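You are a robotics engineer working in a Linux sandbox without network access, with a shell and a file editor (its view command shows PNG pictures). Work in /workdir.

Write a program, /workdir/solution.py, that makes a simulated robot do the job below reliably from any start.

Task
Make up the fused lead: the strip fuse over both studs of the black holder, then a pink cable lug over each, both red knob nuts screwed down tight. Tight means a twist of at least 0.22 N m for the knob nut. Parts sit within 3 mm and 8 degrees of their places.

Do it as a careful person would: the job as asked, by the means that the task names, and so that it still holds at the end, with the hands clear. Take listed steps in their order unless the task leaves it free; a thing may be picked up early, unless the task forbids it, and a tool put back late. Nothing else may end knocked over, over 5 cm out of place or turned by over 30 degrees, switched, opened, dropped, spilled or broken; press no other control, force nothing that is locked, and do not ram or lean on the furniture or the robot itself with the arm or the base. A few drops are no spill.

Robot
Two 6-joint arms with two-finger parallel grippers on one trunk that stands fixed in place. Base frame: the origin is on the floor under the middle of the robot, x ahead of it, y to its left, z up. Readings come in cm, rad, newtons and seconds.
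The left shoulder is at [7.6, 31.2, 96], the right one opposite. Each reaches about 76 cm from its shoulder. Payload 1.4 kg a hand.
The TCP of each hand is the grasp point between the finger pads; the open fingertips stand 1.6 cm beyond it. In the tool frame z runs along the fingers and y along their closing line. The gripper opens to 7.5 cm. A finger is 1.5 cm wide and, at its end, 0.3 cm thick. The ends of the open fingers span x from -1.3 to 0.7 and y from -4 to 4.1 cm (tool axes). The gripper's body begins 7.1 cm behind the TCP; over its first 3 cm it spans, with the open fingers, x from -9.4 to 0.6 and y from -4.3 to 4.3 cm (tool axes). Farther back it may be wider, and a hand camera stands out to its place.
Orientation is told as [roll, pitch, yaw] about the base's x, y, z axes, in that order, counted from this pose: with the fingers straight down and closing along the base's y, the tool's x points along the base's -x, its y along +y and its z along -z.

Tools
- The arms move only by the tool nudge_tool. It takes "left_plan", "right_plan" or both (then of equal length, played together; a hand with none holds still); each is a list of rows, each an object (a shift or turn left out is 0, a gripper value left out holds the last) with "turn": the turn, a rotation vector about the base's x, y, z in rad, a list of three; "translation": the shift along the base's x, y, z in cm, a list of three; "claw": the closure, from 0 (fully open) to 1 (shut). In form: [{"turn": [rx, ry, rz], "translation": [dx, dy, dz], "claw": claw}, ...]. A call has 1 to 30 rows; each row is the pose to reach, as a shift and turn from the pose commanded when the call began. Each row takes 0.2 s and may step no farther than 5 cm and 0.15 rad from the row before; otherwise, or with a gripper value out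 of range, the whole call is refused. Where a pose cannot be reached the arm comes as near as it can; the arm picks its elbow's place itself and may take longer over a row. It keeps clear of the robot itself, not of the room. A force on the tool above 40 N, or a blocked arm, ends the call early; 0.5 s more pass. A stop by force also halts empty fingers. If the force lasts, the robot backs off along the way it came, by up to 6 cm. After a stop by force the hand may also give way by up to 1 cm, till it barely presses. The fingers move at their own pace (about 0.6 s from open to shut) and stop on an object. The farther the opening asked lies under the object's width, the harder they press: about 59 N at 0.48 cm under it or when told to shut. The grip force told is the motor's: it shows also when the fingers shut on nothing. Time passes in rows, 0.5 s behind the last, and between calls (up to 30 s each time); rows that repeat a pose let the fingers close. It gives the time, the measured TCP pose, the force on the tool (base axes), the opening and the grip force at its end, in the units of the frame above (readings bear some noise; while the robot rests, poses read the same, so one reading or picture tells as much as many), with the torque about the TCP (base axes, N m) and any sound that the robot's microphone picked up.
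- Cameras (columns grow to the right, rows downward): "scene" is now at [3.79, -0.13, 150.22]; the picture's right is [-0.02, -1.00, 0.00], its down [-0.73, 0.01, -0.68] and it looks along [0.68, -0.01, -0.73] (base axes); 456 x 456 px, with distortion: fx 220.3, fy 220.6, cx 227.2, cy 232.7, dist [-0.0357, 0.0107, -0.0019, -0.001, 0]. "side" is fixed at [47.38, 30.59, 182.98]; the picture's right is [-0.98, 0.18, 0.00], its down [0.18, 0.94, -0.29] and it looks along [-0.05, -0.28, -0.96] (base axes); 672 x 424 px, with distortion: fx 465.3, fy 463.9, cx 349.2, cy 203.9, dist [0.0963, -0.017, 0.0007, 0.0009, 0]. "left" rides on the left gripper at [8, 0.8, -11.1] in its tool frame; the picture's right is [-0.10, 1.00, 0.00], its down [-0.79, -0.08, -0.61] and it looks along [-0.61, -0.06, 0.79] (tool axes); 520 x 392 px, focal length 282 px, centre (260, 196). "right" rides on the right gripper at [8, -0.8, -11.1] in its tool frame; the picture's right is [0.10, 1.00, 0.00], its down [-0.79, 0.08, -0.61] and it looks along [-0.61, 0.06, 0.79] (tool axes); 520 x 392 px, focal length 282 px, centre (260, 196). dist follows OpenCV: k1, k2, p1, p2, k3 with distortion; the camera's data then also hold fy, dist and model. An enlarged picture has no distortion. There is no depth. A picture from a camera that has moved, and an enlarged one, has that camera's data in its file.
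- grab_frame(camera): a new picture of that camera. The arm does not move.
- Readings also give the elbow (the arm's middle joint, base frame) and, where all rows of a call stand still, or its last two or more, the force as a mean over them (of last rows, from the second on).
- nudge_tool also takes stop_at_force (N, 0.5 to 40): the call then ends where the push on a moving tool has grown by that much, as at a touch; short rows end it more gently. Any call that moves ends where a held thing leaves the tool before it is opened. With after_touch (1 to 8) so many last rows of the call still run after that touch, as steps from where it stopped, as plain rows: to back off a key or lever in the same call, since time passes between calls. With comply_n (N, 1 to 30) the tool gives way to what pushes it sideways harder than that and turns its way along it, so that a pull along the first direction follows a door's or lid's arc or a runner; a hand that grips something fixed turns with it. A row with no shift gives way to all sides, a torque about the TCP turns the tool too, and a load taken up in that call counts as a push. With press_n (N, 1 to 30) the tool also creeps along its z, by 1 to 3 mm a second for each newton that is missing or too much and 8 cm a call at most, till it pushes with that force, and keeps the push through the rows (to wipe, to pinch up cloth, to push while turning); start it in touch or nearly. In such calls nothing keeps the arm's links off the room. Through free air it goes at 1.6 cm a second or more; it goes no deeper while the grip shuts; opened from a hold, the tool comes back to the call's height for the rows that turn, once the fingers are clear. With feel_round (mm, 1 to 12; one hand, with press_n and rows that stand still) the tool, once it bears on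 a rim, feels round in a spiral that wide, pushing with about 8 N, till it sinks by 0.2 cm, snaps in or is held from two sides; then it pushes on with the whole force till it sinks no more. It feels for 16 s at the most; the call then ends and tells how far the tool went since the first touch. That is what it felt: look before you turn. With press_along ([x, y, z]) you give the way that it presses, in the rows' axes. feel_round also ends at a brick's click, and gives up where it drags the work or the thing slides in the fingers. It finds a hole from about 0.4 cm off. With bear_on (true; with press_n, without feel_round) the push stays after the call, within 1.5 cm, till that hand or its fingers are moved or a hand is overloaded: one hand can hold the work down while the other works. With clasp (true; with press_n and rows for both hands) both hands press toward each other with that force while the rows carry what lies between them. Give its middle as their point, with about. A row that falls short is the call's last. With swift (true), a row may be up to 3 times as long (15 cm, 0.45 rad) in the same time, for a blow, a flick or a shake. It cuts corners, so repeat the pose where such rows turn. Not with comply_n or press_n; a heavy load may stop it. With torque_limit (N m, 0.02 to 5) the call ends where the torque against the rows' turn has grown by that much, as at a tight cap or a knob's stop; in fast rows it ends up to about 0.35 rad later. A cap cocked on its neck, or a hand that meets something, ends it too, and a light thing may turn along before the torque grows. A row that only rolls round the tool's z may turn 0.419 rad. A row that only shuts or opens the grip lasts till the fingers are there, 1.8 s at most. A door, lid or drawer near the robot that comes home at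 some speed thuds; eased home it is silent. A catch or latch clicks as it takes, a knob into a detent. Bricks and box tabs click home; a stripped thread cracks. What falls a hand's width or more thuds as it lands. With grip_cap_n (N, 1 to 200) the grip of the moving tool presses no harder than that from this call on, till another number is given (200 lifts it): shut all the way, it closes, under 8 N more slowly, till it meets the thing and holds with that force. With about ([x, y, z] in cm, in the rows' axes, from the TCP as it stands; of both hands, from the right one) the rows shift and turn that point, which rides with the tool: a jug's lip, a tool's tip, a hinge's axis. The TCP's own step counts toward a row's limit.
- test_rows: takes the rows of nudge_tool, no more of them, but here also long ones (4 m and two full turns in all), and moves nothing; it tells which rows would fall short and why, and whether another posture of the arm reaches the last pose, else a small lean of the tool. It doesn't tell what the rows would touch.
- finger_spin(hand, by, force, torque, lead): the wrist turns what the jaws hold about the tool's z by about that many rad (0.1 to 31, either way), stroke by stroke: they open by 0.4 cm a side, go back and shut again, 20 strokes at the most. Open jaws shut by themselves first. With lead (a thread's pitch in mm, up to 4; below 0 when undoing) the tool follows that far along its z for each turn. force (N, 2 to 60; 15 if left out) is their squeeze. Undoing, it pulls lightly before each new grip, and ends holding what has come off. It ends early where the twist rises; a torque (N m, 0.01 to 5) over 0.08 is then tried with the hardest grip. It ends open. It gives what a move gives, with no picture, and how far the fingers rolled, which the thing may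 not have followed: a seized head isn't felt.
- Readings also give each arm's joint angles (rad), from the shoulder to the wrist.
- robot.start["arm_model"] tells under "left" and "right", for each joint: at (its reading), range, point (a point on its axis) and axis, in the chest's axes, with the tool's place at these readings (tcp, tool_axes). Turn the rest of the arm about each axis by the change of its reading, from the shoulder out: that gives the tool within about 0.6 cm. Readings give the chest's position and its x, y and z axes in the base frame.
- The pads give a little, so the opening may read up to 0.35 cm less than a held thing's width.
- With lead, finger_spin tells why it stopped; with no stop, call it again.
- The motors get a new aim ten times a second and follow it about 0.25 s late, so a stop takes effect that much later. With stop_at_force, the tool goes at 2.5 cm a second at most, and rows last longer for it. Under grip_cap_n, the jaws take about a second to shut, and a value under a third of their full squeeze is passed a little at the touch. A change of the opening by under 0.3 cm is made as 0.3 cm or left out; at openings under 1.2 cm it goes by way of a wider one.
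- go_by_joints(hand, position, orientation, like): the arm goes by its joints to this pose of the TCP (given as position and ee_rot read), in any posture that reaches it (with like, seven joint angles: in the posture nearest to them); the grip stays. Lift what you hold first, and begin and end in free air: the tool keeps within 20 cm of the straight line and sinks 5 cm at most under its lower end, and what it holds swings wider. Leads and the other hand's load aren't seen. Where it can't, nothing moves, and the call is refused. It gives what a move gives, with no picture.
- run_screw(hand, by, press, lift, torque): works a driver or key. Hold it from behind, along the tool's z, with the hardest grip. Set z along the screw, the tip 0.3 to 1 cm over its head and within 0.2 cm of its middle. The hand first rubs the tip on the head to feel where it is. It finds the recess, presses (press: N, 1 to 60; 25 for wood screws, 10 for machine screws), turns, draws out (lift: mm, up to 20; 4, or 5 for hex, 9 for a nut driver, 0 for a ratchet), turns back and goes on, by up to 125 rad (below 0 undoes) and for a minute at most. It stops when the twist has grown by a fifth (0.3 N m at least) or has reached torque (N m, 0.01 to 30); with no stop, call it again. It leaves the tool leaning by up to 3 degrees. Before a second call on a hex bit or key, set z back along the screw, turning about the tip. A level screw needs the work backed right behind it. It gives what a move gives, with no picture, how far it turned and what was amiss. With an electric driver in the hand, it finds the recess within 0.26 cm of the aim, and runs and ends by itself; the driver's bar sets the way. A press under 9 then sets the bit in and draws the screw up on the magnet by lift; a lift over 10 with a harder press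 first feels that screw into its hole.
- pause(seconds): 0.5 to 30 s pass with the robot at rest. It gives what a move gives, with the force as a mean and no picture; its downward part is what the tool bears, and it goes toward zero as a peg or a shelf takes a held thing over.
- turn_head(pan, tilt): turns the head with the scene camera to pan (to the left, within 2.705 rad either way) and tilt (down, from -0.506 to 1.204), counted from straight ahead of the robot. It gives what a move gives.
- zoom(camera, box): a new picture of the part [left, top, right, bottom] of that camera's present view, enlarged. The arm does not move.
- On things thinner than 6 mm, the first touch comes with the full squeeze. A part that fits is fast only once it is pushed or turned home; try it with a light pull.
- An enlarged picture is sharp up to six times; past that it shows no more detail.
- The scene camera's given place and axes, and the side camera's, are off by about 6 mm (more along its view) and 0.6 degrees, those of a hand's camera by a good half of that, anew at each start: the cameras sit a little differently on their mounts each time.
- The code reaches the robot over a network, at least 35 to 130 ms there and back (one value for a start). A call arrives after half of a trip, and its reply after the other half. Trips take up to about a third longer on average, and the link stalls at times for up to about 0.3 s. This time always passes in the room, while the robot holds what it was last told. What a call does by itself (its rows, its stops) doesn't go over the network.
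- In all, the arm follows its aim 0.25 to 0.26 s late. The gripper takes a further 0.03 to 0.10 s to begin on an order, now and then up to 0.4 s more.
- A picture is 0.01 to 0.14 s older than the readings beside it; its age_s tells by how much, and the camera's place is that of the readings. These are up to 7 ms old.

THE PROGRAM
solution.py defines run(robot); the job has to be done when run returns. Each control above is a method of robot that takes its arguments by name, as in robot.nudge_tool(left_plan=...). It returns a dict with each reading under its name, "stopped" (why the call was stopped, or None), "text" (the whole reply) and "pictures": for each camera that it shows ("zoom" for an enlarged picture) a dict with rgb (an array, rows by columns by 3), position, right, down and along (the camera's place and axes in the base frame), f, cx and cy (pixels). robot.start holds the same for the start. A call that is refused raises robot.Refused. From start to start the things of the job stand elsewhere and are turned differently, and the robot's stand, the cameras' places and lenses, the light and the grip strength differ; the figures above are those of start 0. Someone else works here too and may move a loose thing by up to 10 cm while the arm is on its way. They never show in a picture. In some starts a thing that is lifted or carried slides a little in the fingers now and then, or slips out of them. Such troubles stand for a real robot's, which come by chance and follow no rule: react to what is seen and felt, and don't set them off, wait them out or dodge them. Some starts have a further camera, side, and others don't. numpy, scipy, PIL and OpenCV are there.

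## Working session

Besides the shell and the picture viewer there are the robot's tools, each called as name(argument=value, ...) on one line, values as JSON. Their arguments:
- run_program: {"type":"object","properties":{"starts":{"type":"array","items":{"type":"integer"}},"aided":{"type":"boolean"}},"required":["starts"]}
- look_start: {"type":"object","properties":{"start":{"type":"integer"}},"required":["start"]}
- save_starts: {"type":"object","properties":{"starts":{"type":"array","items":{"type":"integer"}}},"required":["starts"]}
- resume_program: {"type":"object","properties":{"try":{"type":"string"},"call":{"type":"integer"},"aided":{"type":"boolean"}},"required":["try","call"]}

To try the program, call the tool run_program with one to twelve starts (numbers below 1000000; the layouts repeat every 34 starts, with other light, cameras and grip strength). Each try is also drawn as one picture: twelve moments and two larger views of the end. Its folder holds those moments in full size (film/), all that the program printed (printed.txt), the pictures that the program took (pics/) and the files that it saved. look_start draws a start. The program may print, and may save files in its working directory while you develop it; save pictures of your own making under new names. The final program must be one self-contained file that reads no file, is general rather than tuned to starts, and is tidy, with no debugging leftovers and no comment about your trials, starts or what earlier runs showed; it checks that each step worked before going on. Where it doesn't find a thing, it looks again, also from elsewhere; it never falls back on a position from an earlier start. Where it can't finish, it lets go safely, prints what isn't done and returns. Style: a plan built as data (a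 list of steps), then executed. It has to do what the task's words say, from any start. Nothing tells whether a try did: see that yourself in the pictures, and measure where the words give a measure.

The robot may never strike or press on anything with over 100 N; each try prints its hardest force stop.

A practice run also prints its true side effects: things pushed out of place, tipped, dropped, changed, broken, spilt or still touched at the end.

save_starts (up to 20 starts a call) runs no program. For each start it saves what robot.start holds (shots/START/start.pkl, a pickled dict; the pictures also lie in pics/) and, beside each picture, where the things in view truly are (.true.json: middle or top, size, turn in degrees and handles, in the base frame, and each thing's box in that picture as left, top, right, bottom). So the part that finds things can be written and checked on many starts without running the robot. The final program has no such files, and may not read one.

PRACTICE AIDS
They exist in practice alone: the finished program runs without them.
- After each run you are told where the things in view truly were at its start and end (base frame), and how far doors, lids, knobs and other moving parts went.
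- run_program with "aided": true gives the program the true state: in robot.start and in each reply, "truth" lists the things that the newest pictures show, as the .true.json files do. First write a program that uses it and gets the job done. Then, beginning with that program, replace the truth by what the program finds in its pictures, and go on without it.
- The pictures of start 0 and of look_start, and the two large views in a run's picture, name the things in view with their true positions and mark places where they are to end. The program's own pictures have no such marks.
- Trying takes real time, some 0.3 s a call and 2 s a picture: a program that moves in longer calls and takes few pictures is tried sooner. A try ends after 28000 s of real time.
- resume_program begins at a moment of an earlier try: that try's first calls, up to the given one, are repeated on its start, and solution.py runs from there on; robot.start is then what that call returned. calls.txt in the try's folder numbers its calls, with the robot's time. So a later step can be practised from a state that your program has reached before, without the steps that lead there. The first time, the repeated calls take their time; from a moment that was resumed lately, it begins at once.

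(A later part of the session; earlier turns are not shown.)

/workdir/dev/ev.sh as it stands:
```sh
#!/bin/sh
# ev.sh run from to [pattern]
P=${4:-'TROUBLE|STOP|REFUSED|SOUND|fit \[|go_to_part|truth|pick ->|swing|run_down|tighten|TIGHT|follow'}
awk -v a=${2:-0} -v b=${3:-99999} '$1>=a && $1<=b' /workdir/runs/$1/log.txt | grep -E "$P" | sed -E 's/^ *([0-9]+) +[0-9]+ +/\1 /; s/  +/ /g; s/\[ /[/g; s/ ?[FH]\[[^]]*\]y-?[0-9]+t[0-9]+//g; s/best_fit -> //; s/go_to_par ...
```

run_program(starts=[140,144,145,147,149,151,153,154,159,160,163,180], aided=true)

```text
start 140: the program ran to its end; ended at 1367 s after 632 calls; force stops 0; side effects: none; picture: runs/033_start140/film.png
truly, at the start (base frame, cm): strip fuse middle [49.5, -17.0, 80.9], turned -90.0 degrees; crimped ring lug middle [40.5, 2.9, 80.1], turned -122.0 degrees; crimped ring lug middle [31.4, -11.3, 80.0], turned -96.0 degrees; knob nut middle [54.4, -10.6, 80.6], turned 121.0 degrees; knob nut middle [32.9, 11.0, 80.6], turned 81.0 degrees; short power cable middle [30.3, -22.3, 79.9]; short power cable middle [35.1, -6.7, 80.3]; fused lead pallet middle [42.0, 2.0, 79.1], turned -90.0 degrees; strip fuse holder middle [47.5, 2.0, 81.3], turned -90.0 degrees
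truly, at the end (base frame, cm): strip fuse middle [47.6, 2.0, 82.2], turned -90.0 degrees; crimped ring lug middle [47.6, 6.8, 82.5], turned 91.0 degrees; crimped ring lug middle [47.5, -2.8, 82.5], turned -88.0 degrees; knob nut middle [47.5, -1.1, 83.4], turned 101.0 degrees; knob nut middle [47.5, 5.0, 83.4], turned 86.0 degrees
truly, parts that move: torque ring turns from -60 (shut) to 60 (open) degrees: -0 at the start, -0 to -0 on the way, -0 at the end; screwdriver bit turns from 0 (shut) to 360 (open) degrees: -0 at the start, -0 to -0 on the way, 0 at the end; air screwdriver bit turns from 0 (shut) to 360 (open) degrees: -0 at the start, -0 to -0 on the way, -0 at the end; direction switch slides from 0 (shut) to 9 (open) mm: 0 at the start, 0 to 0 on the way, 0 at the end
Trying to run the right nut down: the fingers do not go round the knob.
The fused lead is made up.
[calls 632 time 1364 real 2375]

start 144: the program ran to its end; ended at 2386 s after 1107 calls; force stops 0; side effects: none; picture: runs/033_start144/film.png
truly, at the start (base frame, cm): strip fuse middle [44.5, -17.0, 80.9], turned -90.0 degrees; crimped ring lug middle [25.1, 2.8, 80.1], turned 29.0 degrees; crimped ring lug middle [50.2, 24.1, 80.0], turned 150.0 degrees; knob nut middle [36.9, 26.9, 80.6], turned 136.0 degrees; knob nut middle [30.6, 18.7, 80.6], turned 52.0 degrees; short power cable middle [40.6, 29.5, 79.9]; fused lead pallet middle [37.0, 2.0, 79.1], turned -90.0 degrees; short power cable middle [30.7, 10.6, 79.9]; strip fuse holder middle [42.5, 2.0, 81.3], turned -90.0 degrees; direction switch middle [61.1, 24.1, 82.6], slid to 0.0 (shut 0.0, open 0.9); torque ring middle [60.0, 33.8, 80.2], turned to -0.0 degrees (shut -60.0, open 60.0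); screwdriver bit middle [59.5, 37.9, 80.2], turned to -0.0 degrees (shut 0.0, open 360.0); electric screwdriver middle [61.5, 23.8, 80.2], turned -83.0 degrees; screwdriver trigger middle [63.1, 28.7, 80.2], turned to -0.0 degrees (shut 0.0, open 6.0); air screwdriver bit middle [65.5, 35.1, 78.8], turned to -0.0 degrees (shut 0.0, open 360.0)
truly, at the end (base frame, cm): strip fuse middle [42.4, 2.0, 82.2], turned -90.0 degrees; crimped ring lug middle [43.8, 4.0, 82.5], turned -41.0 degrees; crimped ring lug middle [42.4, -2.8, 82.5], turned -89.0 degrees; knob nut middle [42.5, 5.1, 83.4], turned 145.0 degrees; knob nut middle [42.5, -1.0, 83.4], turned -46.0 degrees
truly, parts that move: direction switch slides from 0 (shut) to 9 (open) mm: 0 at the start, 0 to 0 on the way, 0 at the end; torque ring turns from -60 (shut) to 60 (open) degrees: -0 at the start, -0 to -0 on the way, -0 at the end; screwdriver bit turns from 0 (shut) to 360 (open) degrees: -0 at the start, -0 to -0 on the way, -0 at the end; screwdriver trigger turns from 0 (shut) to 6 (open) degrees: -0 at the start, -0 to -0 on the way, -0 at the end; air screwdriver bit turns from 0 (shut) to 360 (open) degrees: -0 at the start, -0 to -0 on the way, -0 at the end
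Trying to set the left lug straight: the left arm was stopped: stopped in row 4 (left hand): the held thing left the tool; the commanded pose is now the measured one.
Trying to set the left lug straight: the left arm was stopped: stopped in row 4 (left hand): the held thing left the tool; the commanded pose is now the measured one.
Trying to set the left lug straight: the right arm was stopped: right hand out of reach, approached as far as the arm can.
Trying to set the left lug straight: the right arm was stopped: right hand out of reach, approached as far as the arm can.
Trying to run the right nut down: the fingers have lost the knob.
Not done: set the left lug straight.
[calls 1107 time 2386 real 3525]

start 145: the program ran to its end; ended at 1462 s after 703 calls; force stops 0; side effects: none; picture: runs/033_start145/film.png
truly, at the start (base frame, cm): strip fuse middle [44.5, -27.0, 80.9], turned -90.0 degrees; crimped ring lug middle [40.0, 13.5, 80.0], turned 54.0 degrees; crimped ring lug middle [36.8, -33.4, 80.0], turned 113.0 degrees; knob nut middle [48.4, -9.1, 80.6], turned -14.0 degrees; knob nut middle [34.2, 14.7, 80.6], turned 146.0 degrees; short power cable middle [32.5, -23.2, 79.9]; fused lead pallet middle [37.0, -8.0, 79.1], turned -90.0 degrees; strip fuse holder middle [42.5, -8.0, 81.3], turned -90.0 degrees; short power cable middle [46.5, 22.4, 79.8]; direction switch middle [61.1, 14.1, 82.6], slid to 0.0 (shut 0.0, open 0.9); electric screwdriver middle [61.5, 13.8, 80.2], turned -83.0 degrees; torque ring middle [60.0, 23.8, 80.2], turned to -0.0 degrees (shut -60.0, open 60.0); screwdriver cord middle [68.6, -26.8, 78.5]; screwdriver trigger middle [63.1, 18.7, 80.2], turned to -0.0 degrees (shut 0.0, open 6.0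); screwdriver bit middle [59.5, 27.9, 80.2], turned to -0.0 degrees (shut 0.0, open 360.0)
truly, at the end (base frame, cm): strip fuse middle [42.4, -8.0, 82.2], turned -91.0 degrees; crimped ring lug middle [42.6, -3.2, 82.5], turned 88.0 degrees; crimped ring lug middle [42.5, -12.8, 82.5], turned -92.0 degrees; knob nut middle [42.5, -5.0, 83.4], turned 13.0 degrees; knob nut middle [42.5, -11.0, 83.4], turned 90.0 degrees
truly, parts that move: direction switch slides from 0 (shut) to 9 (open) mm: 0 at the start, 0 to 0 on the way, 0 at the end; torque ring turns from -60 (shut) to 60 (open) degrees: -0 at the start, -0 to -0 on the way, -0 at the end; screwdriver trigger turns from 0 (shut) to 6 (open) degrees: -0 at the start, -0 to -0 on the way, -0 at the end; screwdriver bit turns from 0 (shut) to 360 (open) degrees: -0 at the start, -0 to -0 on the way, 0 at the end; air screwdriver bit turns from 0 (shut) to 360 (open) degrees: -0 at the start, -0 to -0 on the way, -0 at the end
The fused lead is made up.
[calls 703 time 1459 real 2496]

start 147: the program ran to its end; ended at 1348 s after 594 calls; force stops 0; side effects: none; picture: runs/033_start147/film.png
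truly, at the start (base frame, cm): strip fuse middle [49.5, -27.0, 80.9], turned -90.0 degrees; crimped ring lug middle [30.2, -2.9, 80.0], turned 79.0 degrees; crimped ring lug middle [41.3, -17.7, 80.0], turned -103.0 degrees; knob nut middle [35.9, -21.0, 80.6], turned -156.0 degrees; knob nut middle [35.1, -8.5, 80.6], turned -9.0 degrees; short power cable middle [38.9, -28.4, 79.9]; short power cable middle [32.4, 7.9, 79.9]; fused lead pallet middle [42.0, -8.0, 79.1], turned -90.0 degrees; strip fuse holder middle [47.5, -8.0, 81.3], turned -90.0 degrees; screwdriver bit middle [64.5, 27.9, 80.2], turned to -0.0 degrees (shut 0.0, open 360.0); torque ring middle [65.0, 23.8, 80.2], turned to -0.0 degrees (shut -60.0, open 60.0); screwdriver trigger middle [68.1, 18.7, 80.2], turned to -0.0 degrees (shut 0.0, open 6.0); electric screwdriver middle [66.5, 13.8, 80.2], turned -83.0 degrees
truly, at the end (base frame, cm): strip fuse middle [47.4, -8.0, 82.2], turned 89.0 degrees; crimped ring lug middle [47.5, -3.2, 82.5], turned 92.0 degrees; crimped ring lug middle [47.6, -12.8, 82.5], turned -87.0 degrees; knob nut middle [47.5, -11.1, 83.4], turned 157.0 degrees; knob nut middle [47.5, -5.0, 83.4], turned -21.0 degrees
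truly, parts that move: screwdriver bit turns from 0 (shut) to 360 (open) degrees: -0 at the start, -0 to -0 on the way, -0 at the end; torque ring turns from -60 (shut) to 60 (open) degrees: -0 at the start, -0 to -0 on the way, -0 at the end; screwdriver trigger turns from 0 (shut) to 6 (open) degrees: -0 at the start, -0 to -0 on the way, -0 at the end; air screwdriver bit turns from 0 (shut) to 360 (open) degrees: -0 at the start, -0 to -0 on the way, -0 at the end
Trying to put a lug over the right stud: the right arm was stopped: stopped in row 8 (right hand): the held thing left the tool; the commanded pose is now the measured one.
The fused lead is made up.
[calls 594 time 1345 real 2344]

start 149: the program ran to its end; ended at 212 s after 163 calls; force stops 0; side effects: none; picture: runs/033_start149/film.png
truly, at the start (base frame, cm): strip fuse middle [49.5, -22.0, 80.9], turned -90.0 degrees; crimped ring lug middle [55.9, 1.5, 79.6], turned -109.0 degrees; crimped ring lug middle [48.6, 23.7, 80.2], turned 48.0 degrees; knob nut middle [33.2, 6.5, 80.6], turned 62.0 degrees; knob nut middle [41.1, 13.3, 80.6], turned -179.0 degrees; fused lead pallet middle [42.0, -3.0, 79.1], turned -90.0 degrees; strip fuse holder middle [47.5, -3.0, 81.3], turned -90.0 degrees; short power cable middle [52.3, -8.9, 79.8]; short power cable middle [55.9, 31.9, 79.2]
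truly, at the end (base frame, cm): strip fuse middle [47.4, -3.1, 82.2], turned -90.0 degrees; crimped ring lug middle [55.9, 1.5, 79.6], turned -109.0 degrees; crimped ring lug middle [49.0, 1.1, 82.4], turned 38.0 degrees; knob nut middle [33.2, 6.5, 80.6], turned 62.0 degrees; knob nut middle [41.1, 13.3, 80.6], turned -179.0 degrees
truly, parts that move: torque ring turns from -60 (shut) to 60 (open) degrees: -0 at the start, -0 to -0 on the way, -0 at the end; screwdriver bit turns from 0 (shut) to 360 (open) degrees: -0 at the start, -0 to -0 on the way, -0 at the end; air screwdriver bit turns from 0 (shut) to 360 (open) degrees: -0 at the start, -0 to -0 on the way, -0 at the end; direction switch slides from 0 (shut) to 9 (open) mm: 0 at the start, 0 to 0 on the way, 0 at the end
Trying to put a lug over the right stud: no lug is to be seen within reach.
Trying to put a lug over the right stud: no lug is to be seen within reach.
Trying to put a lug over the right stud: no lug is to be seen within reach.
Trying to put a lug over the right stud: no lug is to be seen within reach.
Trying to put a lug over the right stud: no lug is to be seen within reach.
Trying to put a lug over the right stud: no lug is to be seen within reach.
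Not done: put a lug over the right stud; start a nut on the left stud; start a nut on the right stud; run the left nut down; set the left lug straight; run the right nut down; set the right lug straight; tighten the left nut; tighten the right nut; check the lead with the hands clear.
[calls 163 time 212 real 287]

start 151: the program ran to its end; ended at 1435 s after 705 calls; force stops 0; side effects: none; picture: runs/033_start151/film.png
truly, at the start (base frame, cm): strip fuse middle [49.5, -17.0, 80.9], turned -90.0 degrees; crimped ring lug middle [35.3, 12.4, 80.0], turned 22.0 degrees; crimped ring lug middle [55.9, 13.3, 80.0], turned -166.0 degrees; knob nut middle [52.4, -9.7, 80.6], turned 75.0 degrees; knob nut middle [39.6, 25.0, 80.6], turned -18.0 degrees; short power cable middle [45.5, 16.5, 79.9]; short power cable middle [45.1, 11.1, 79.9]; fused lead pallet middle [42.0, 2.0, 79.1], turned -90.0 degrees; strip fuse holder middle [47.5, 2.0, 81.3], turned -90.0 degrees; electric screwdriver middle [66.5, 23.8, 80.2], turned -83.0 degrees; torque ring middle [65.0, 33.8, 80.2], turned to -0.0 degrees (shut -60.0, open 60.0)
truly, at the end (base frame, cm): strip fuse middle [47.5, 2.0, 82.2], turned -89.0 degrees; crimped ring lug middle [47.4, 6.7, 82.5], turned 94.0 degrees; crimped ring lug middle [47.4, -2.8, 82.5], turned -91.0 degrees; knob nut middle [47.5, -1.1, 83.4], turned 101.0 degrees; knob nut middle [47.5, 5.0, 83.4], turned -92.0 degrees
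truly, parts that move: torque ring turns from -60 (shut) to 60 (open) degrees: -0 at the start, -0 to -0 on the way, -0 at the end; screwdriver trigger turns from 0 (shut) to 6 (open) degrees: -0 at the start, -0 to -0 on the way, -0 at the end; screwdriver bit turns from 0 (shut) to 360 (open) degrees: -0 at the start, -0 to -0 on the way, 0 at the end; air screwdriver bit turns from 0 (shut) to 360 (open) degrees: -0 at the start, -0 to -0 on the way, -0 at the end; direction switch slides from 0 (shut) to 9 (open) mm: 0 at the start, 0 to 0 on the way, 0 at the end
Trying to set the left lug straight: the fingers do not go round the cable.
Trying to run the right nut down: the fingers do not go round the knob.
The fused lead is made up.
[calls 705 time 1432 real 2363]

start 153: the program ran to its end; ended at 1550 s after 717 calls; force stops 0; side effects: none; picture: runs/033_start153/film.png
truly, at the start (base frame, cm): strip fuse middle [49.5, -22.0, 80.9], turned -90.0 degrees; crimped ring lug middle [40.1, -15.3, 80.0], turned -148.0 degrees; crimped ring lug middle [31.8, -8.8, 80.5], turned 137.0 degrees; knob nut middle [42.1, 21.3, 80.6], turned 58.0 degrees; knob nut middle [51.9, 15.6, 80.6], turned 139.0 degrees; short power cable middle [30.8, -21.2, 79.9]; short power cable middle [24.0, -1.4, 78.1]; fused lead pallet middle [42.0, -3.0, 79.1], turned -90.0 degrees; strip fuse holder middle [47.5, -3.0, 81.3], turned -90.0 degrees; electric screwdriver middle [66.5, 18.8, 80.2], turned -83.0 degrees; torque ring middle [65.0, 28.8, 80.2], turned to -0.0 degrees (shut -60.0, open 60.0); screwdriver bit middle [64.5, 32.9, 80.2], turned to -0.0 degrees (shut 0.0, open 360.0)
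truly, at the end (base frame, cm): strip fuse middle [47.5, -2.9, 82.2], turned -89.0 degrees; crimped ring lug middle [47.5, -7.8, 82.5], turned -91.0 degrees; crimped ring lug middle [47.5, 1.7, 82.5], turned 93.0 degrees; knob nut middle [47.5, 0.0, 83.4], turned 88.0 degrees; knob nut middle [47.5, -6.1, 83.4], turned 147.0 degrees
truly, parts that move: torque ring turns from -60 (shut) to 60 (open) degrees: -0 at the start, -0 to -0 on the way, -0 at the end; screwdriver bit turns from 0 (shut) to 360 (open) degrees: -0 at the start, -0 to -0 on the way, -0 at the end; air screwdriver bit turns from 0 (shut) to 360 (open) degrees: -0 at the start, -0 to -0 on the way, -0 at the end; direction switch slides from 0 (shut) to 9 (open) mm: 0 at the start, 0 to 0 on the way, 0 at the end; screwdriver trigger turns from 0 (shut) to 6 (open) degrees: -0 at the start, -0 to -0 on the way, -0 at the end
Trying to tighten the right nut: the right arm was stopped: stopped in row 6 (right hand): the held thing left the tool; the commanded pose is now the measured one.
The fused lead is made up.
[calls 717 time 1546 real 2505]

start 154: the program ran to its end; ended at 2479 s after 1188 calls; force stops 0; side effects: none; picture: runs/033_start154/film.png
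truly, at the start (base frame, cm): strip fuse middle [39.5, -17.0, 80.9], turned -90.0 degrees; crimped ring lug middle [30.3, 2.0, 80.1], turned 55.0 degrees; crimped ring lug middle [33.2, 27.6, 80.2], turned 126.0 degrees; knob nut middle [31.8, -6.0, 80.6], turned -85.0 degrees; knob nut middle [25.5, 15.0, 80.6], turned -16.0 degrees; short power cable middle [30.1, 10.4, 79.9]; fused lead pallet middle [32.0, 2.0, 79.1], turned -90.0 degrees; strip fuse holder middle [37.5, 2.0, 81.3], turned -90.0 degrees; short power cable middle [26.7, 36.5, 79.2]; direction switch middle [56.1, 24.1, 82.6], slid to 0.0 (shut 0.0, open 0.9); electric screwdriver middle [56.5, 23.8, 80.2], turned -83.0 degrees; torque ring middle [55.0, 33.8, 80.2], turned to -0.0 degrees (shut -60.0, open 60.0); screwdriver trigger middle [58.1, 28.7, 80.2], turned to -0.0 degrees (shut 0.0, open 6.0); screwdriver bit middle [54.5, 37.9, 80.2], turned to -0.0 degrees (shut 0.0, open 360.0); air screwdriver bit middle [60.5, 35.1, 78.8], turned to -0.0 degrees (shut 0.0, open 360.0); screwdriver cord middle [63.6, -16.8, 78.5]
truly, at the end (base frame, cm): strip fuse middle [37.4, 2.0, 82.2], turned -91.0 degrees; crimped ring lug middle [38.9, 6.0, 82.5], turned 33.0 degrees; crimped ring lug middle [37.5, -2.8, 82.5], turned -91.0 degrees; knob nut middle [37.5, 5.1, 83.4], turned -49.0 degrees; knob nut middle [37.5, -1.0, 83.4], turned 120.0 degrees
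truly, parts that move: direction switch slides from 0 (shut) to 9 (open) mm: 0 at the start, 0 to 0 on the way, 0 at the end; torque ring turns from -60 (shut) to 60 (open) degrees: -0 at the start, -0 to -0 on the way, -0 at the end; screwdriver trigger turns from 0 (shut) to 6 (open) degrees: -0 at the start, -0 to -0 on the way, -0 at the end; screwdriver bit turns from 0 (shut) to 360 (open) degrees: -0 at the start, -0 to -0 on the way, -0 at the end; air screwdriver bit turns from 0 (shut) to 360 (open) degrees: -0 at the start, -0 to -0 on the way, -0 at the end
Trying to start a nut on the left stud: the nut is no longer where it was.
Trying to set the left lug straight: the left arm was stopped: left hand out of reach, approached as far as the arm can.
Trying to set the left lug straight: the left arm was stopped: stopped in row 4 (left hand): the held thing left the tool; the commanded pose is now the measured one.
Trying to set the left lug straight: the right arm was stopped: right hand out of reach, approached as far as the arm can.
Trying to set the left lug straight: the left arm was stopped: stopped in row 4 (left hand): the held thing left the tool; the commanded pose is now the measured one.
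Not done: set the left lug straight.
[calls 1188 time 2479 real 3997]

start 159: the program ran to its end; ended at 1298 s after 606 calls; force stops 0; side effects: none; picture: runs/033_start159/film.png
truly, at the start (base frame, cm): strip fuse middle [39.5, -12.0, 80.9], turned -90.0 degrees; crimped ring lug middle [33.0, 22.1, 80.0], turned -116.0 degrees; crimped ring lug middle [30.0, -13.6, 80.0], turned -81.0 degrees; knob nut middle [27.6, 4.6, 80.6], turned 53.0 degrees; knob nut middle [44.0, 28.0, 80.6], turned -34.0 degrees; short power cable middle [28.2, 12.2, 79.9]; fused lead pallet middle [32.0, 7.0, 79.1], turned -90.0 degrees; strip fuse holder middle [37.5, 7.0, 81.3], turned -90.0 degrees; short power cable middle [31.8, -24.5, 79.8]; direction switch middle [56.1, 29.1, 82.6], slid to 0.0 (shut 0.0, open 0.9); electric screwdriver middle [56.5, 28.8, 80.2], turned -83.0 degrees; torque ring middle [55.0, 38.8, 80.2], turned to -0.0 degrees (shut -60.0, open 60.0); screwdriver trigger middle [58.1, 33.7, 80.2], turned to -0.0 degrees (shut 0.0, open 6.0); screwdriver bit middle [54.5, 42.9, 80.2], turned to -0.0 degrees (shut 0.0, open 360.0); air screwdriver bit middle [60.5, 40.1, 78.8], turned to -0.0 degrees (shut 0.0, open 360.0); screwdriver cord middle [63.6, -11.8, 78.5]
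truly, at the end (base frame, cm): strip fuse middle [37.5, 7.0, 82.2], turned -92.0 degrees; crimped ring lug middle [37.6, 11.8, 82.5], turned 87.0 degrees; crimped ring lug middle [37.6, 2.2, 82.5], turned -89.0 degrees; knob nut middle [37.5, 10.0, 83.4], turned 88.0 degrees; knob nut middle [37.5, 4.0, 83.4], turned -27.0 degrees
truly, parts that move: direction switch slides from 0 (shut) to 9 (open) mm: 0 at the start, 0 to 0 on the way, 0 at the end; torque ring turns from -60 (shut) to 60 (open) degrees: -0 at the start, -0 to -0 on the way, -0 at the end; screwdriver trigger turns from 0 (shut) to 6 (open) degrees: -0 at the start, -0 to -0 on the way, -0 at the end; screwdriver bit turns from 0 (shut) to 360 (open) degrees: -0 at the start, -0 to -0 on the way, 0 at the end; air screwdriver bit turns from 0 (shut) to 360 (open) degrees: -0 at the start, -0 to -0 on the way, -0 at the end
The fused lead is made up.
[calls 606 time 1295 real 2483]

start 160: the program ran to its end; ended at 1388 s after 626 calls; force stops 0; side effects: none; picture: runs/033_start160/film.png
truly, at the start (base frame, cm): strip fuse middle [44.5, -17.0, 80.9], turned -90.0 degrees; crimped ring lug middle [36.7, 3.0, 80.0], turned 90.0 degrees; crimped ring lug middle [32.9, -16.2, 80.0], turned 30.0 degrees; knob nut middle [39.3, 20.5, 80.6], turned -43.0 degrees; knob nut middle [27.1, 5.3, 80.6], turned 32.0 degrees; short power cable middle [42.4, -10.6, 79.9]; fused lead pallet middle [37.0, 2.0, 79.1], turned -90.0 degrees; strip fuse holder middle [42.5, 2.0, 81.3], turned -90.0 degrees; short power cable middle [36.8, 14.0, 79.9]; screwdriver bit middle [59.5, 37.9, 80.2], turned to -0.0 degrees (shut 0.0, open 360.0); torque ring middle [60.0, 33.8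, 80.2], turned to -0.0 degrees (shut -60.0, open 60.0); screwdriver cord middle [68.6, -16.8, 78.5]; power board middle [64.8, 57.3, 82.2], turned -87.0 degrees; direction switch middle [61.1, 24.1, 82.6], slid to 0.0 (shut 0.0, open 0.9)
truly, at the end (base frame, cm): strip fuse middle [42.5, 2.0, 82.2], turned -92.0 degrees; crimped ring lug middle [42.6, -2.7, 82.5], turned -86.0 degrees; crimped ring lug middle [42.6, 6.7, 82.5], turned 89.0 degrees; knob nut middle [42.5, 5.0, 83.4], turned 41.0 degrees; knob nut middle [42.5, -1.1, 83.4], turned -139.0 degrees
truly, parts that move: screwdriver bit turns from 0 (shut) to 360 (open) degrees: -0 at the start, -0 to -0 on the way, 0 at the end; torque ring turns from -60 (shut) to 60 (open) degrees: -0 at the start, -0 to -0 on the way, -0 at the end; direction switch slides from 0 (shut) to 9 (open) mm: 0 at the start, 0 to 0 on the way, 0 at the end; air screwdriver bit turns from 0 (shut) to 360 (open) degrees: -0 at the start, -0 to -0 on the way, -0 at the end
Trying to start a nut on the right stud: the nut is not on its stud.
The fused lead is made up.
[calls 626 time 1384 real 2462]

start 163: the program ran to its end; ended at 1650 s after 785 calls; force stops 0; side effects: none; picture: runs/033_start163/film.png
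truly, at the start (base frame, cm): strip fuse middle [54.5, -27.0, 80.9], turned -90.0 degrees; crimped ring lug middle [46.0, 7.0, 80.1], turned -60.0 degrees; crimped ring lug middle [46.8, -13.7, 80.0], turned -64.0 degrees; knob nut middle [39.8, 9.8, 80.6], turned -85.0 degrees; knob nut middle [37.2, -0.9, 80.6], turned 173.0 degrees; short power cable middle [50.8, -23.9, 79.9]
truly, at the end (base frame, cm): strip fuse middle [52.5, -8.0, 82.2], turned -91.0 degrees; crimped ring lug middle [52.6, -12.9, 82.5], turned -86.0 degrees; crimped ring lug middle [52.5, -3.3, 82.5], turned 90.0 degrees; knob nut middle [52.5, -5.0, 83.4], turned -77.0 degrees; knob nut middle [52.5, -11.1, 83.4], turned 104.0 degrees
truly, parts that move: torque ring turns from -60 (shut) to 60 (open) degrees: -0 at the start, -0 to -0 on the way, -0 at the end; screwdriver trigger turns from 0 (shut) to 6 (open) degrees: -0 at the start, -0 to -0 on the way, -0 at the end; screwdriver bit turns from 0 (shut) to 360 (open) degrees: -0 at the start, -0 to -0 on the way, 0 at the end; air screwdriver bit turns from 0 (shut) to 360 (open) degrees: -0 at the start, -0 to -0 on the way, -0 at the end; direction switch slides from 0 (shut) to 9 (open) mm: 0 at the start, 0 to 0 on the way, 0 at the end
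Trying to set the left lug straight: the left arm was stopped: left hand out of reach, approached as far as the arm can.
Trying to set the right lug straight: the fingers do not go round the cable.
The fused lead is made up.
[calls 785 time 1648 real 2793]

start 180: the program ran to its end; ended at 340 s after 230 calls; force stops 0; side effects: none; picture: runs/033_start180/film.png
truly, at the start (base frame, cm): strip fuse middle [39.5, -22.0, 80.9], turned -90.0 degrees; crimped ring lug middle [27.7, -4.4, 80.1], turned -2.0 degrees; crimped ring lug middle [42.9, 10.0, 80.0], turned 113.0 degrees; knob nut middle [17.5, -10.8, 79.3], turned 95.0 degrees; knob nut middle [29.7, 11.9, 80.6], turned 153.0 degrees; fused lead pallet middle [32.0, -3.0, 79.1], turned -90.0 degrees; strip fuse holder middle [37.5, -3.0, 81.3], turned -90.0 degrees; short power cable middle [38.5, 20.1, 79.9]; short power cable middle [32.7, -10.8, 79.9]; direction switch middle [56.1, 19.1, 82.6], slid to 0.0 (shut 0.0, open 0.9); electric screwdriver middle [56.5, 18.8, 80.2], turned -83.0 degrees; screwdriver cord middle [63.6, -21.8, 78.5]; torque ring middle [55.0, 28.8, 80.2], turned to -0.0 degrees (shut -60.0, open 60.0); screwdriver trigger middle [58.1, 23.7, 80.2], turned to -0.0 degrees (shut 0.0, open 6.0); screwdriver bit middle [54.5, 32.9, 80.2], turned to -0.0 degrees (shut 0.0, open 360.0)
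truly, at the end (base frame, cm): strip fuse middle [37.5, -3.1, 82.2], turned -91.0 degrees; crimped ring lug middle [36.0, 1.0, 82.6], turned 146.0 degrees; crimped ring lug middle [41.9, 9.0, 80.0], turned 109.0 degrees; knob nut middle [17.5, -10.8, 79.3], turned 95.0 degrees; knob nut middle [29.7, 11.9, 80.6], turned 153.0 degrees
truly, parts that move: direction switch slides from 0 (shut) to 9 (open) mm: 0 at the start, 0 to 0 on the way, 0 at the end; torque ring turns from -60 (shut) to 60 (open) degrees: -0 at the start, -0 to -0 on the way, -0 at the end; screwdriver trigger turns from 0 (shut) to 6 (open) degrees: -0 at the start, -0 to -0 on the way, -0 at the end; screwdriver bit turns from 0 (shut) to 360 (open) degrees: -0 at the start, -0 to -0 on the way, -0 at the end; air screwdriver bit turns from 0 (shut) to 360 (open) degrees: -0 at the start, -0 to -0 on the way, -0 at the end
Trying to put a lug over the right stud: a part has left its seat.
Trying to put a lug over the right stud: the right arm was stopped: stopped in row 8 (right hand): the held thing left the tool; the commanded pose is now the measured one.
Trying to put a lug over the right stud: a part has left its seat.
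Trying to put a lug over the right stud: a part has left its seat.
Trying to put a lug over the right stud: a part has left its seat.
Trying to put a lug over the right stud: a part has left its seat.
Not done: put a lug over the right stud; start a nut on the left stud; start a nut on the right stud; run the left nut down; set the left lug straight; run the right nut down; set the right lug straight; tighten the left nut; tighten the right nut; check the lead with the hands clear.
[calls 230 time 340 real 410]
```

```bash
cd /workdir; W=200 dev/ev.sh 033_start149 90 130 'TROUBLE|best_fit|survey|search|truth|next_move'; ls runs/033_start149/pics | tail -12
```

```text
91 d033 lug [47.2 -1.3 83.9 ] y40 t0 tr0.9 ERR[0.0 0.0 -0.1] true y40 t1
98 d035 lug [47.1 -1.3 84.2] y39 t0 tr0.9 ERR[0.0 0.0 -0.0] true y39 t1
100 d037 lug [47.0 -1.3 82.1] y38 t2 tr0.8 ERR[-0.0 -0.0 0.0] true y39 t2
105 d039 lug [47.0 -1.3 82.2 ] y38 t18 tr0.8 ERR[0.0 -0.0 -0.0] true y38 t16
105 truth L[55.9,1.5,79.6]y-109t3 L[49.0,1.1,82.4]y38t16 N[33.2,6.5,80.6]y62t0 N[41.1,13.3,80.6]y-179t0
105 survey 
110 d040 nut [47.0 -1.3 82.2] y28 t0 tr0.1 ERR[6.4 -13.2 2.8] true y-179 t0
111 d041 lug [56.7 1.6 78.0] y-108 t1 tr1.0 ERR[0.7 -0.1 -0.8] true y-109 t3
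112 d042 lug [47.0 -1.3 82.2] y39 t16 tr0.8 ERR[0. -0.0 0.0] true y38 t16
113 d043 nut [40.5 12.1 79.5] y3 t2 tr0.9 ERR[-0.1 0.1 0.1] true y-179 t0
114 d044 nut [32.4 5.3 79.7] y3 t1 tr0.9 ERR[-0.2 0.1 0.3] true y62 t0
114 truth L[55.9,1.5,79.6]y-109t3 L[49.0,1.1,82.4]y38t16 N[33.2,6.5,80.6]y62t0 N[41.1,13.3,80.6]y-179t0
114 survey -> loose ['lug', 'nut', 'nut'] seated [('fuse', 0), ('lug', 1)]
114 TROUBLE in next_move : no lug is to be seen within reach
116 survey 
119 d045 nut [47.0 -1.3 82.2] y27 t0 tr0.1 ERR[6.4 -13.2 2.8] true y-179 t0
120 d046 lug [56.7 1.6 78.0] y-108 t1 tr1.0 ERR[0.7 -0.1 -0.8] true y-109 t3
121 d047 lug [47.0 -1.3 82.2] y39 t17 tr0.8 ERR[0. -0.0 0.0] true y38 t16
122 d048 nut [40.5 12.1 79.5] y2 t2 tr0.9 ERR[-0.1 0.1 0.1] true y-179 t0
123 d049 nut [32.4 5.3 79.7] y3 t1 tr0.9 ERR[-0.2 0.1 0.3] true y62 t0
123 truth L[55.9,1.5,79.6]y-109t3 L[49.0,1.1,82.4]y38t16 N[33.2,6.5,80.6]y62t0 N[41.1,13.3,80.6]y-179t0
123 survey -> loose ['lug', 'nut', 'nut'] seated [('fuse', 0), ('lug', 1)]
123 TROUBLE in next_move : no lug is to be seen within reach
125 survey 
128 d050 nut [47.0 -1.3 82.2] y27 t0 tr0.1 ERR[6.4 -13.2 2.8] true y-179 t0
129 d051 lug [56.7 1.6 78.0] y-108 t1 tr1.0 ERR[0.7 -0.1 -0.8] true y-109 t3
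130 d052 lug [47.0 -1.3 82.2] y39 t17 tr0.8 ERR[0. -0.0 0.0] true y38 t16
178_zoom.json
178_zoom.png
179_zoom.json
179_zoom.png
180_zoom.json
180_zoom.png
181_zoom.json
181_zoom.png
182_zoom.json
182_zoom.png
183_zoom.json
183_zoom.png
```

```bash
cd /workdir && W=200 dev/ev.sh 033_start180 60 230 'TROUBLE|survey|search|truth|next_move|inspect|check_seat'
```

```text
60 truth L[27.7,-4.3,80.1]y-2t1 L[42.9,10.0,80.0]y113t0 N[17.5,-10.8,79.3]y95t90 N[29.7,11.9,80.6]y153t0
60 check_seat -> ok
60 survey 
67 truth L[27.7,-4.3,80.1]y-2t1 L[42.9,10.0,80.0]y113t0 N[17.5,-10.8,79.3]y95t90 N[29.7,11.9,80.6]y153t0
67 survey -> loose ['lug', 'lug', 'nut'] seated [('fuse', 0)]
67 next_move -> lug right from [30.2 -5.0 81.6] lean6 side-0 x-1cam FIT [36.8 1.3 83.6] lean0 side-0 x140cam c0.6
98 check_seat lug 1
99 truth L[36.0,1.1,82.5]y143t21 L[42.9,10.0,80.0]y113t0 N[17.5,-10.8,79.3]y95t90 N[29.7,11.9,80.6]y153t0
99 check_seat -> ok
99 survey 
107 TROUBLE in survey : a part has left its seat
109 survey 
115 truth L[36.0,1.1,82.5]y143t21 L[42.9,10.0,80.0]y113t0 N[17.5,-10.8,79.3]y95t90 N[29.7,11.9,80.6]y153t0
115 survey -> loose ['lug', 'lug', 'nut'] seated [('fuse', 0)]
115 inspect lug
118 check_seat lug 1
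119 truth L[36.0,1.1,82.5]y143t21 L[42.9,10.0,80.0]y113t0 N[17.5,-10.8,79.3]y95t90 N[29.7,11.9,80.6]y153t0
119 check_seat -> ok
121 survey 
127 truth L[36.0,1.1,82.5]y143t21 L[42.9,10.0,80.0]y113t0 N[17.5,-10.8,79.3]y95t90 N[29.7,11.9,80.6]y153t0
127 survey -> loose ['lug', 'nut'] seated [('fuse', 0), ('lug', 1)]
127 next_move -> lug right from [43.9 10.4 81.3] lean15 side-13 x114cam FIT [41.5 -8.2 83.7 ] lean16 side-12 x-38cam c1.6
142 TROUBLE in fit : the right arm was stopped: stopped in row 8 (right hand): the held thing left the tool; the commanded pose is now the measured one
148 survey 
154 TROUBLE in survey : a part has left its seat
156 survey 
162 truth L[36.0,1.0,82.6]y146t23 L[41.9,9.0,80.0]y109t0 N[17.5,-10.8,79.3]y95t90 N[29.7,11.9,80.6]y153t0
162 survey -> loose ['lug', 'lug', 'nut'] seated [('fuse', 0)]
162 inspect lug
165 check_seat lug 1
166 truth L[36.0,1.0,82.6]y146t23 L[41.9,9.0,80.0]y109t0 N[17.5,-10.8,79.3]y95t90 N[29.7,11.9,80.6]y153t0
166 check_seat -> ok
168 survey 
174 TROUBLE in survey : a part has left its seat
176 survey 
182 truth L[36.0,1.0,82.6]y146t23 L[41.9,9.0,80.0]y109t0 N[17.5,-10.8,79.3]y95t90 N[29.7,11.9,80.6]y153t0
182 survey -> loose ['lug', 'lug', 'nut'] seated [('fuse', 0)]
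182 inspect lug
185 check_seat lug 1
186 truth L[36.0,1.0,82.6]y146t23 L[41.9,9.0,80.0]y109t0 N[17.5,-10.8,79.3]y95t90 N[29.7,11.9,80.6]y153t0
186 check_seat -> ok
188 survey 
194 TROUBLE in survey : a part has left its seat
196 survey 
202 truth L[36.0,1.0,82.6]y146t23 L[41.9,9.0,80.0]y109t0 N[17.5,-10.8,79.3]y95t90 N[29.7,11.9,80.6]y153t0
202 survey -> loose ['lug', 'lug', 'nut'] seated [('fuse', 0)]
202 inspect lug
205 check_seat lug 1
206 truth L[36.0,1.0,82.6]y146t23 L[41.9,9.0,80.0]y109t0 N[17.5,-10.8,79.3]y95t90 N[29.7,11.9,80.6]y153t0
206 check_seat -> ok
208 survey 
214 TROUBLE in survey : a part has left its seat
216 survey 
222 truth L[36.0,1.0,82.6]y146t23 L[41.9,9.0,80.0]y109t0 N[17.5,-10.8,79.3]y95t90 N[29.7,11.9,80.6]y153t0
222 survey -> loose ['lug', 'lug', 'nut'] seated [('fuse', 0)]
222 inspect lug
225 check_seat lug 1
226 truth L[36.0,1.0,82.6]y146t23 L[41.9,9.0,80.0]y109t0 N[17.5,-10.8,79.3]y95t90 N[29.7,11.9,80.6]y153t0
226 check_seat -> ok
230 truth L[36.0,1.0,82.6]y146t23 L[41.9,9.0,80.0]y109t0 N[17.5,-10.8,79.3]y95t90 N[29.7,11.9,80.6]y153t0
```

```bash
cd /workdir && W=200 dev/ev.sh 033_start180 99 127 'TROUBLE|best_fit|locate'; W=200 dev/ev.sh 033_start180 0 30 'locate'; W=200 dev/ev.sh 033_start180 168 182 'TROUBLE|best_fit|locate'
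```

```text
99 d042 lug [39.2 -0.6 82.7] y143 t23 tr0.8 ERR[0.0 -0.0 0.1] true y143 t21
104 d043 nut [39.1 -0.5 81.6] y30 t0 tr0.1 ERR[7.7 -11.8 2.2] true y153 t0
105 d044 lug [45.3 7.8 79.5] y112 t3 tr1.0 ERR[0.0 0.1 0.1] true y113 t0
106 d045 lug [39. -0.6 82.9] y142 t27 tr0.9 ERR[-0.1 -0. 0.2 ] true y143 t21
107 d046 nut [31.0 11.3 79.6 ] y-25 t1 tr0.9 ERR[-0.3 0.1 0.2 ] true y153 t0
107 TROUBLE in survey : a part has left its seat
112 d047 fuse [38.9 -3.8 82.1] y-0 t3 tr0.9 ERR[-0.2 -0.0 0.4] true y-91 t0
113 d048 lug [45.3 7.8 79.5] y112 t3 tr1.0 ERR[0.0 0.1 0.1] true y113 t0
114 d049 lug [39.8 -0.6 81.6] y145 t168 tr0.8 ERR[0.8 -0.0 -1.7] true y143 t21
115 d050 nut [31.0 11.3 79.6 ] y-25 t1 tr0.9 ERR[-0.3 0.1 0.2 ] true y153 t0
119 d053 lug [39.2 -0.5 82.3] y146 t17 tr0.8 ERR[0.0 -0.0 -0.0] true y143 t21
124 d054 nut [39.1 -0.5 81.6] y30 t0 tr0.1 ERR[7.7 -11.8 2.2] true y153 t0
125 d055 lug [45.3 7.8 79.5] y112 t3 tr1.0 ERR[0.0 0.1 0.1] true y113 t0
126 d056 lug [39.2 -0.5 82.5] y142 t26 tr0.9 ERR[0.0 0. -0.1] true y143 t21
127 d057 nut [31.0 11.3 79.6 ] y-25 t1 tr0.9 ERR[-0.3 0.1 0.2 ] true y153 t0
9 locate_holder -> [39.1 -3.6 79.4 ] y0 t0
171 d071 nut [39.1 -0.5 81.7] y33 t0 tr0.1 ERR[7.7 -11.8 2.3] true y153 t0
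172 d072 lug [44.2 6.7 79.5] y106 t6 tr1.0 ERR[0.1 0.1 -0.0] true y109 t0
173 d073 lug [39.1 -0.5 82.8] y145 t29 tr0.8 ERR[-0.1 0.0 -0.0] true y146 t23
174 d074 nut [31.0 11.3 79.6] y34 t1 tr0.9 ERR[-0.3 0.1 0.2] true y153 t0
174 TROUBLE in survey : a part has left its seat
179 d075 fuse [38.9 -3.8 82.0] y-0 t2 tr0.9 ERR[-0.2 -0.0 0.4] true y-91 t0
180 d076 lug [44.2 6.7 79.5] y106 t5 tr1.0 ERR[0.1 0.1 -0. ] true y109 t0
181 d077 lug [39.7 -0.5 81.5] y149 t169 tr0.7 ERR[0.7 0. -1.8 ] true y146 t23
182 d078 nut [31.0 11.3 79.6 ] y-25 t1 tr0.9 ERR[-0.3 0.1 0.2 ] true y153 t0
```

```bash
cd /workdir && cat src/34_ground.py src/36_kinds.py; cat dev/vlib.py dev/y5.py
```

```text
# ---------------------------------------------------------------- heights of the workplace

BENCH_TOP, PALLET_TOP = 78.0, 79.4
PALLET = (-18.0, 7.0, -30.0, 30.0)       # the sides of the pallet, in the holder's frame
FUSE_REST = (0.9, 3.1, -21.3, -16.7)
WORK_AREA = (-30.0, 20.0, -50.0, 50.0)
BENCH_TOOLS = 14.5                       # from how far behind the holder other things lie about
PLATE_EDGE, PLATE_SPAN = 15.1, (80.0, 85.3)    # of the plate that the arms stand on
PLATE_MARGIN = 1.6                       # how near to it the robot lets its fingers come
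ROBOT_PLATE = Shape().block(prism(rectangle(-20, PLATE_EDGE + 1, -45, 45), *PLATE_SPAN))


class Ground:
    """The height of the highest thing over each cell of the grid."""

    def __init__(self, z=None):
        self.z = np.full(Grid.SIZE, BENCH_TOP, np.float32) if z is None else z.copy()

    def add(self, points):
        cells = np.stack(Grid.index(points)[::-1], -1).astype(np.int32)
        inside = cv2.fillConvexPoly(np.zeros(Grid.SIZE, np.uint8), cv2.convexHull(cells), 1) > 0
        self.z[inside] = np.maximum(self.z[inside], points[:, 2].max())

    def add_shape(self, shape, T):
        for block in shape.blocks:
            self.add(apply(T, block.points))

    def with_parts(self, parts):
        ground = Ground(self.z)
        section = at_height(circle(CABLE_RADIUS + 0.2, n=8), CABLE_RADIUS)
        for part in parts:
            ground.add_shape(part.kind.shape, part.pose)
            for a, b in zip(part.cable, part.cable[1:]):
                ground.add(np.r_[a + section, b + section])
        return ground

    def widened(self, margin):
        """The ground with every high thing wider by a margin; below zero, narrower."""
        width, change = 2 * round(abs(margin) / Grid.CELL) + 1, cv2.dilate if margin > 0 else cv2.erode
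        return Ground(change(self.z, cv2.getStructuringElement(cv2.MORPH_ELLIPSE, (width, width))))

    def height(self, points):
        return self.z[Grid.index(points)]

    def meet(self, view, pixel, rise):
        """The point at a pixel that lies so far above its support."""
        for level in PALLET_TOP + np.array([2.15, FRAME[2], 0]):
            point = view.on_level(pixel, level + rise)
            if self.height(point) > level - 0.05:
                return point
        return view.on_level(pixel, BENCH_TOP + rise)


def fixture(holder):
    """The pallet and what is fixed on it."""
    ground = Ground()
    ground.add(apply(holder, at_height(rectangle(*PALLET), 0)))
    ground.add(apply(holder, at_height(rectangle(*FUSE_REST), FRAME[2])))
    ground.add_shape(HOLDER, holder)
    return ground


def off_plate(points):
    """How far points are from the robot's plate."""
    x, _, z = np.moveaxis(points, -1, 0)
    return np.hypot((x - PLATE_EDGE).clip(0), z - z.clip(*PLATE_SPAN))


def within(points, holder, sides):
    x, y, _ = np.moveaxis(apply(inv(holder), points), -1, 0)
    return (sides[0] < x) & (x < sides[1]) & (sides[2] < y) & (y < sides[3])


# ---------------------------------------------------------------- the kinds of part, and how each is gripped

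def turns(axis, degrees):
    return [rot(a * DEG * axis) for a in degrees]


def products(outer, inner):
    return [A @ B for A in outer for B in inner]


def grips(point, closing, approach, pitches, depth, shrink=0.0):
    """Tool poses, pitched about the closing line, whose fingertips reach so deep past a point."""
    found = []
    for R, pitch in zip(turns(closing, pitches), pitches):
        way = R @ approach
        past = depth - shrink * abs(math.sin(pitch * DEG))
        found.append(pose(np.c_[np.cross(closing, way), closing, way], point + (past - FINGER_TIP) * way))
    return found


@dataclass(eq=False)
class Kind:
    name: str
    sides: tuple        # its seats: 1 is the left stud, -1 the right one, 0 both
    shape: Shape
    cue: int
    thickness: float    # how much of its colour makes a spot worth a closer look
    core: np.ndarray    # the middle of the coloured body
    radius: float       # how far the part reaches from there
    order: int          # its symmetry about z
    postures: list      # how it may lie
    falls: list         # how it may be let go, and how it then comes to lie
    widths: tuple       # the least and the most that the jaws read on it
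    grips: list         # tool poses in its frame, each with the cost of fitting the part from it

    def __post_init__(self):
        self.spins = np.array([pose(R) for R in turns(Z, np.arange(self.order) * 360 / self.order)])
        self.tools = np.array([tool for tools, _ in self.grips for tool in tools])
        self.fit_costs = np.array([cost for tools, cost in self.grips for _ in tools])
        self.body = next(block.points for block in self.shape.blocks if block.cue == self.cue)
        self.opening = self.widths[1] + 1.0

    def differ(self, A, B):
        """Whether two poses are more than small variants of each other."""
        spin = abs(wrap(heading((A[:3, :3].T @ B[:3, :3])[:, 0]), 2 * math.pi / self.order))
        return angle_between(A[:3, 2], B[:3, 2]) > 0.4 or spin > 0.25


def falls(axis, pairs):
    return [turns(axis, pair) for pair in pairs]


NEVER = math.inf
PITCHES = range(-40, 31, 10)
FUSE_CORE, LUG_CORE, NUT_CORE, BUSH_CORE = np.array([(0, 0, 0.6), (3.02, 0, SLEEVE_Z), (0, 0, 1.78), (0, 0, 0.35)])

FUSES = Kind(
    "fuse", (0,), FUSE, LIGHT, 0.55, FUSE_CORE, 4.4, 2,
    postures=products(turns(Z, range(0, 360, 12)), turns(Y, (0, 90, 180))),
    falls=falls(Y, [(0, 0), (40, 0), (90, 90), (130, 90)]), widths=(1.0, 3.0),
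    grips=[(grips(FUSE_CORE, Y, -Z, PITCHES, 0.25, 0.5), 0.0), (grips(FUSE_CORE, X, -Z, PITCHES, 0.4, 0.4), 0.6),
           (grips(FUSE_CORE, X, Z, PITCHES, 0.3, 0.4), NEVER)]
    + [(grips(FUSE_CORE - 0.07 * Z, side * Z, X, PITCHES, 0.4, 0.4), NEVER) for side in (1, -1)])

LUGS = Kind(
    "lug", (1, -1), LUG, PINK, 0.3, LUG_CORE, 4.2, 1,
    postures=products(turns(Z, range(0, 360, 12)), turns(X, (0, 35, -35, 70, -70, 110, -110, 140, -140, 180))),
    falls=falls(X, [(0, 0)] + [(s * a, s * b) for a, b in ((20, 0), (38, 0), (80, 110), (110, 110)) for s in (1, -1)]),
    widths=(0.95, 1.45),
    grips=[(grips(LUG_CORE, side * R[:, 1], -R[:, 2], PITCHES, 0.42, 0.3), cost)
           for R in turns(X, range(0, 360, 12)) for side, cost in ((1, 0.0), (-1, 8.0))])

NUTS = Kind(
    "nut", (1, -1), NUT, RED, 0.3, NUT_CORE, 2.0, 6,
    postures=products(turns(Z, (0, 20, 40)), turns(X, (0, 180)))
    + products(turns(Z, range(0, 360, 15)), turns(X, (63, 90))),
    falls=falls(X, [(0, 0), (12, 0), (90, 90), (102, 90)]), widths=(1.4, 3.0),
    grips=[(grips(NUT_CORE, R[:, 1], -Z, [pitch], 0.45), cost if abs(pitch) < 40 else NEVER)
           for R, cost in zip(turns(Z, (0, 30)), (0.0, 0.5)) for pitch in range(-180, 180, 9)]
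    + [(grips(BUSH_CORE, R[:, 1], -Z, range(90, 127, 9), 0.4), NEVER) for R in turns(Z, (0, 30))])


import glob,pickle,json,sys,time,os
for f in sorted(glob.glob('/workdir/src/[0-8]*.py')): exec(compile(open(f).read(),f,'exec'))
from mont import mont
np.set_printoptions(precision=3,suppress=True,linewidth=200)
def cam_of(p):
    R=np.c_[p['right'],p['down'],p['along']]; u,_,vt=np.linalg.svd(R); return pose(u@vt,p['position'])
def mkview(p): return View(p,cam_of(p))
def draw(view,items,k=1):
    im=cv2.resize(view.rgb[...,::-1].copy(),None,fx=k,fy=k,interpolation=cv2.INTER_CUBIC)
    for sh,T,*c in items:
        _,_,px,n,l,cues=contour(sh,T,view)
        for p in px: cv2.circle(im,tuple(int(round(v*16)) for v in (p+0.5)*k-0.5),10,c[0] if c else (0,255,0),-1,cv2.LINE_AA,4)
    return im
def load(f):
    f=glob.glob(f)[0] if '*' in f else f
    D=pickle.load(open(f,'rb')); D['rgb']=cv2.imdecode(D['png'],1); v=View(D,D['camera'])
    v.cover=[(globals()[n] if isinstance(n,str) else fingers_shape(n),T) for n,T in D['cover']]
    return v,D['poses']
from vlib import *
import types
m=sys.modules['devmod']=types.ModuleType('devmod'); m.__dict__.update({k:v for k,v in globals().items() if isinstance(v,type)})
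class U(pickle.Unpickler):
    def persistent_load(s,k): return globals().get(k)
def ck(run,n): return U(open(f'/workdir/runs/{run}/ckpt_{n}.pkl','rb')).load()
```

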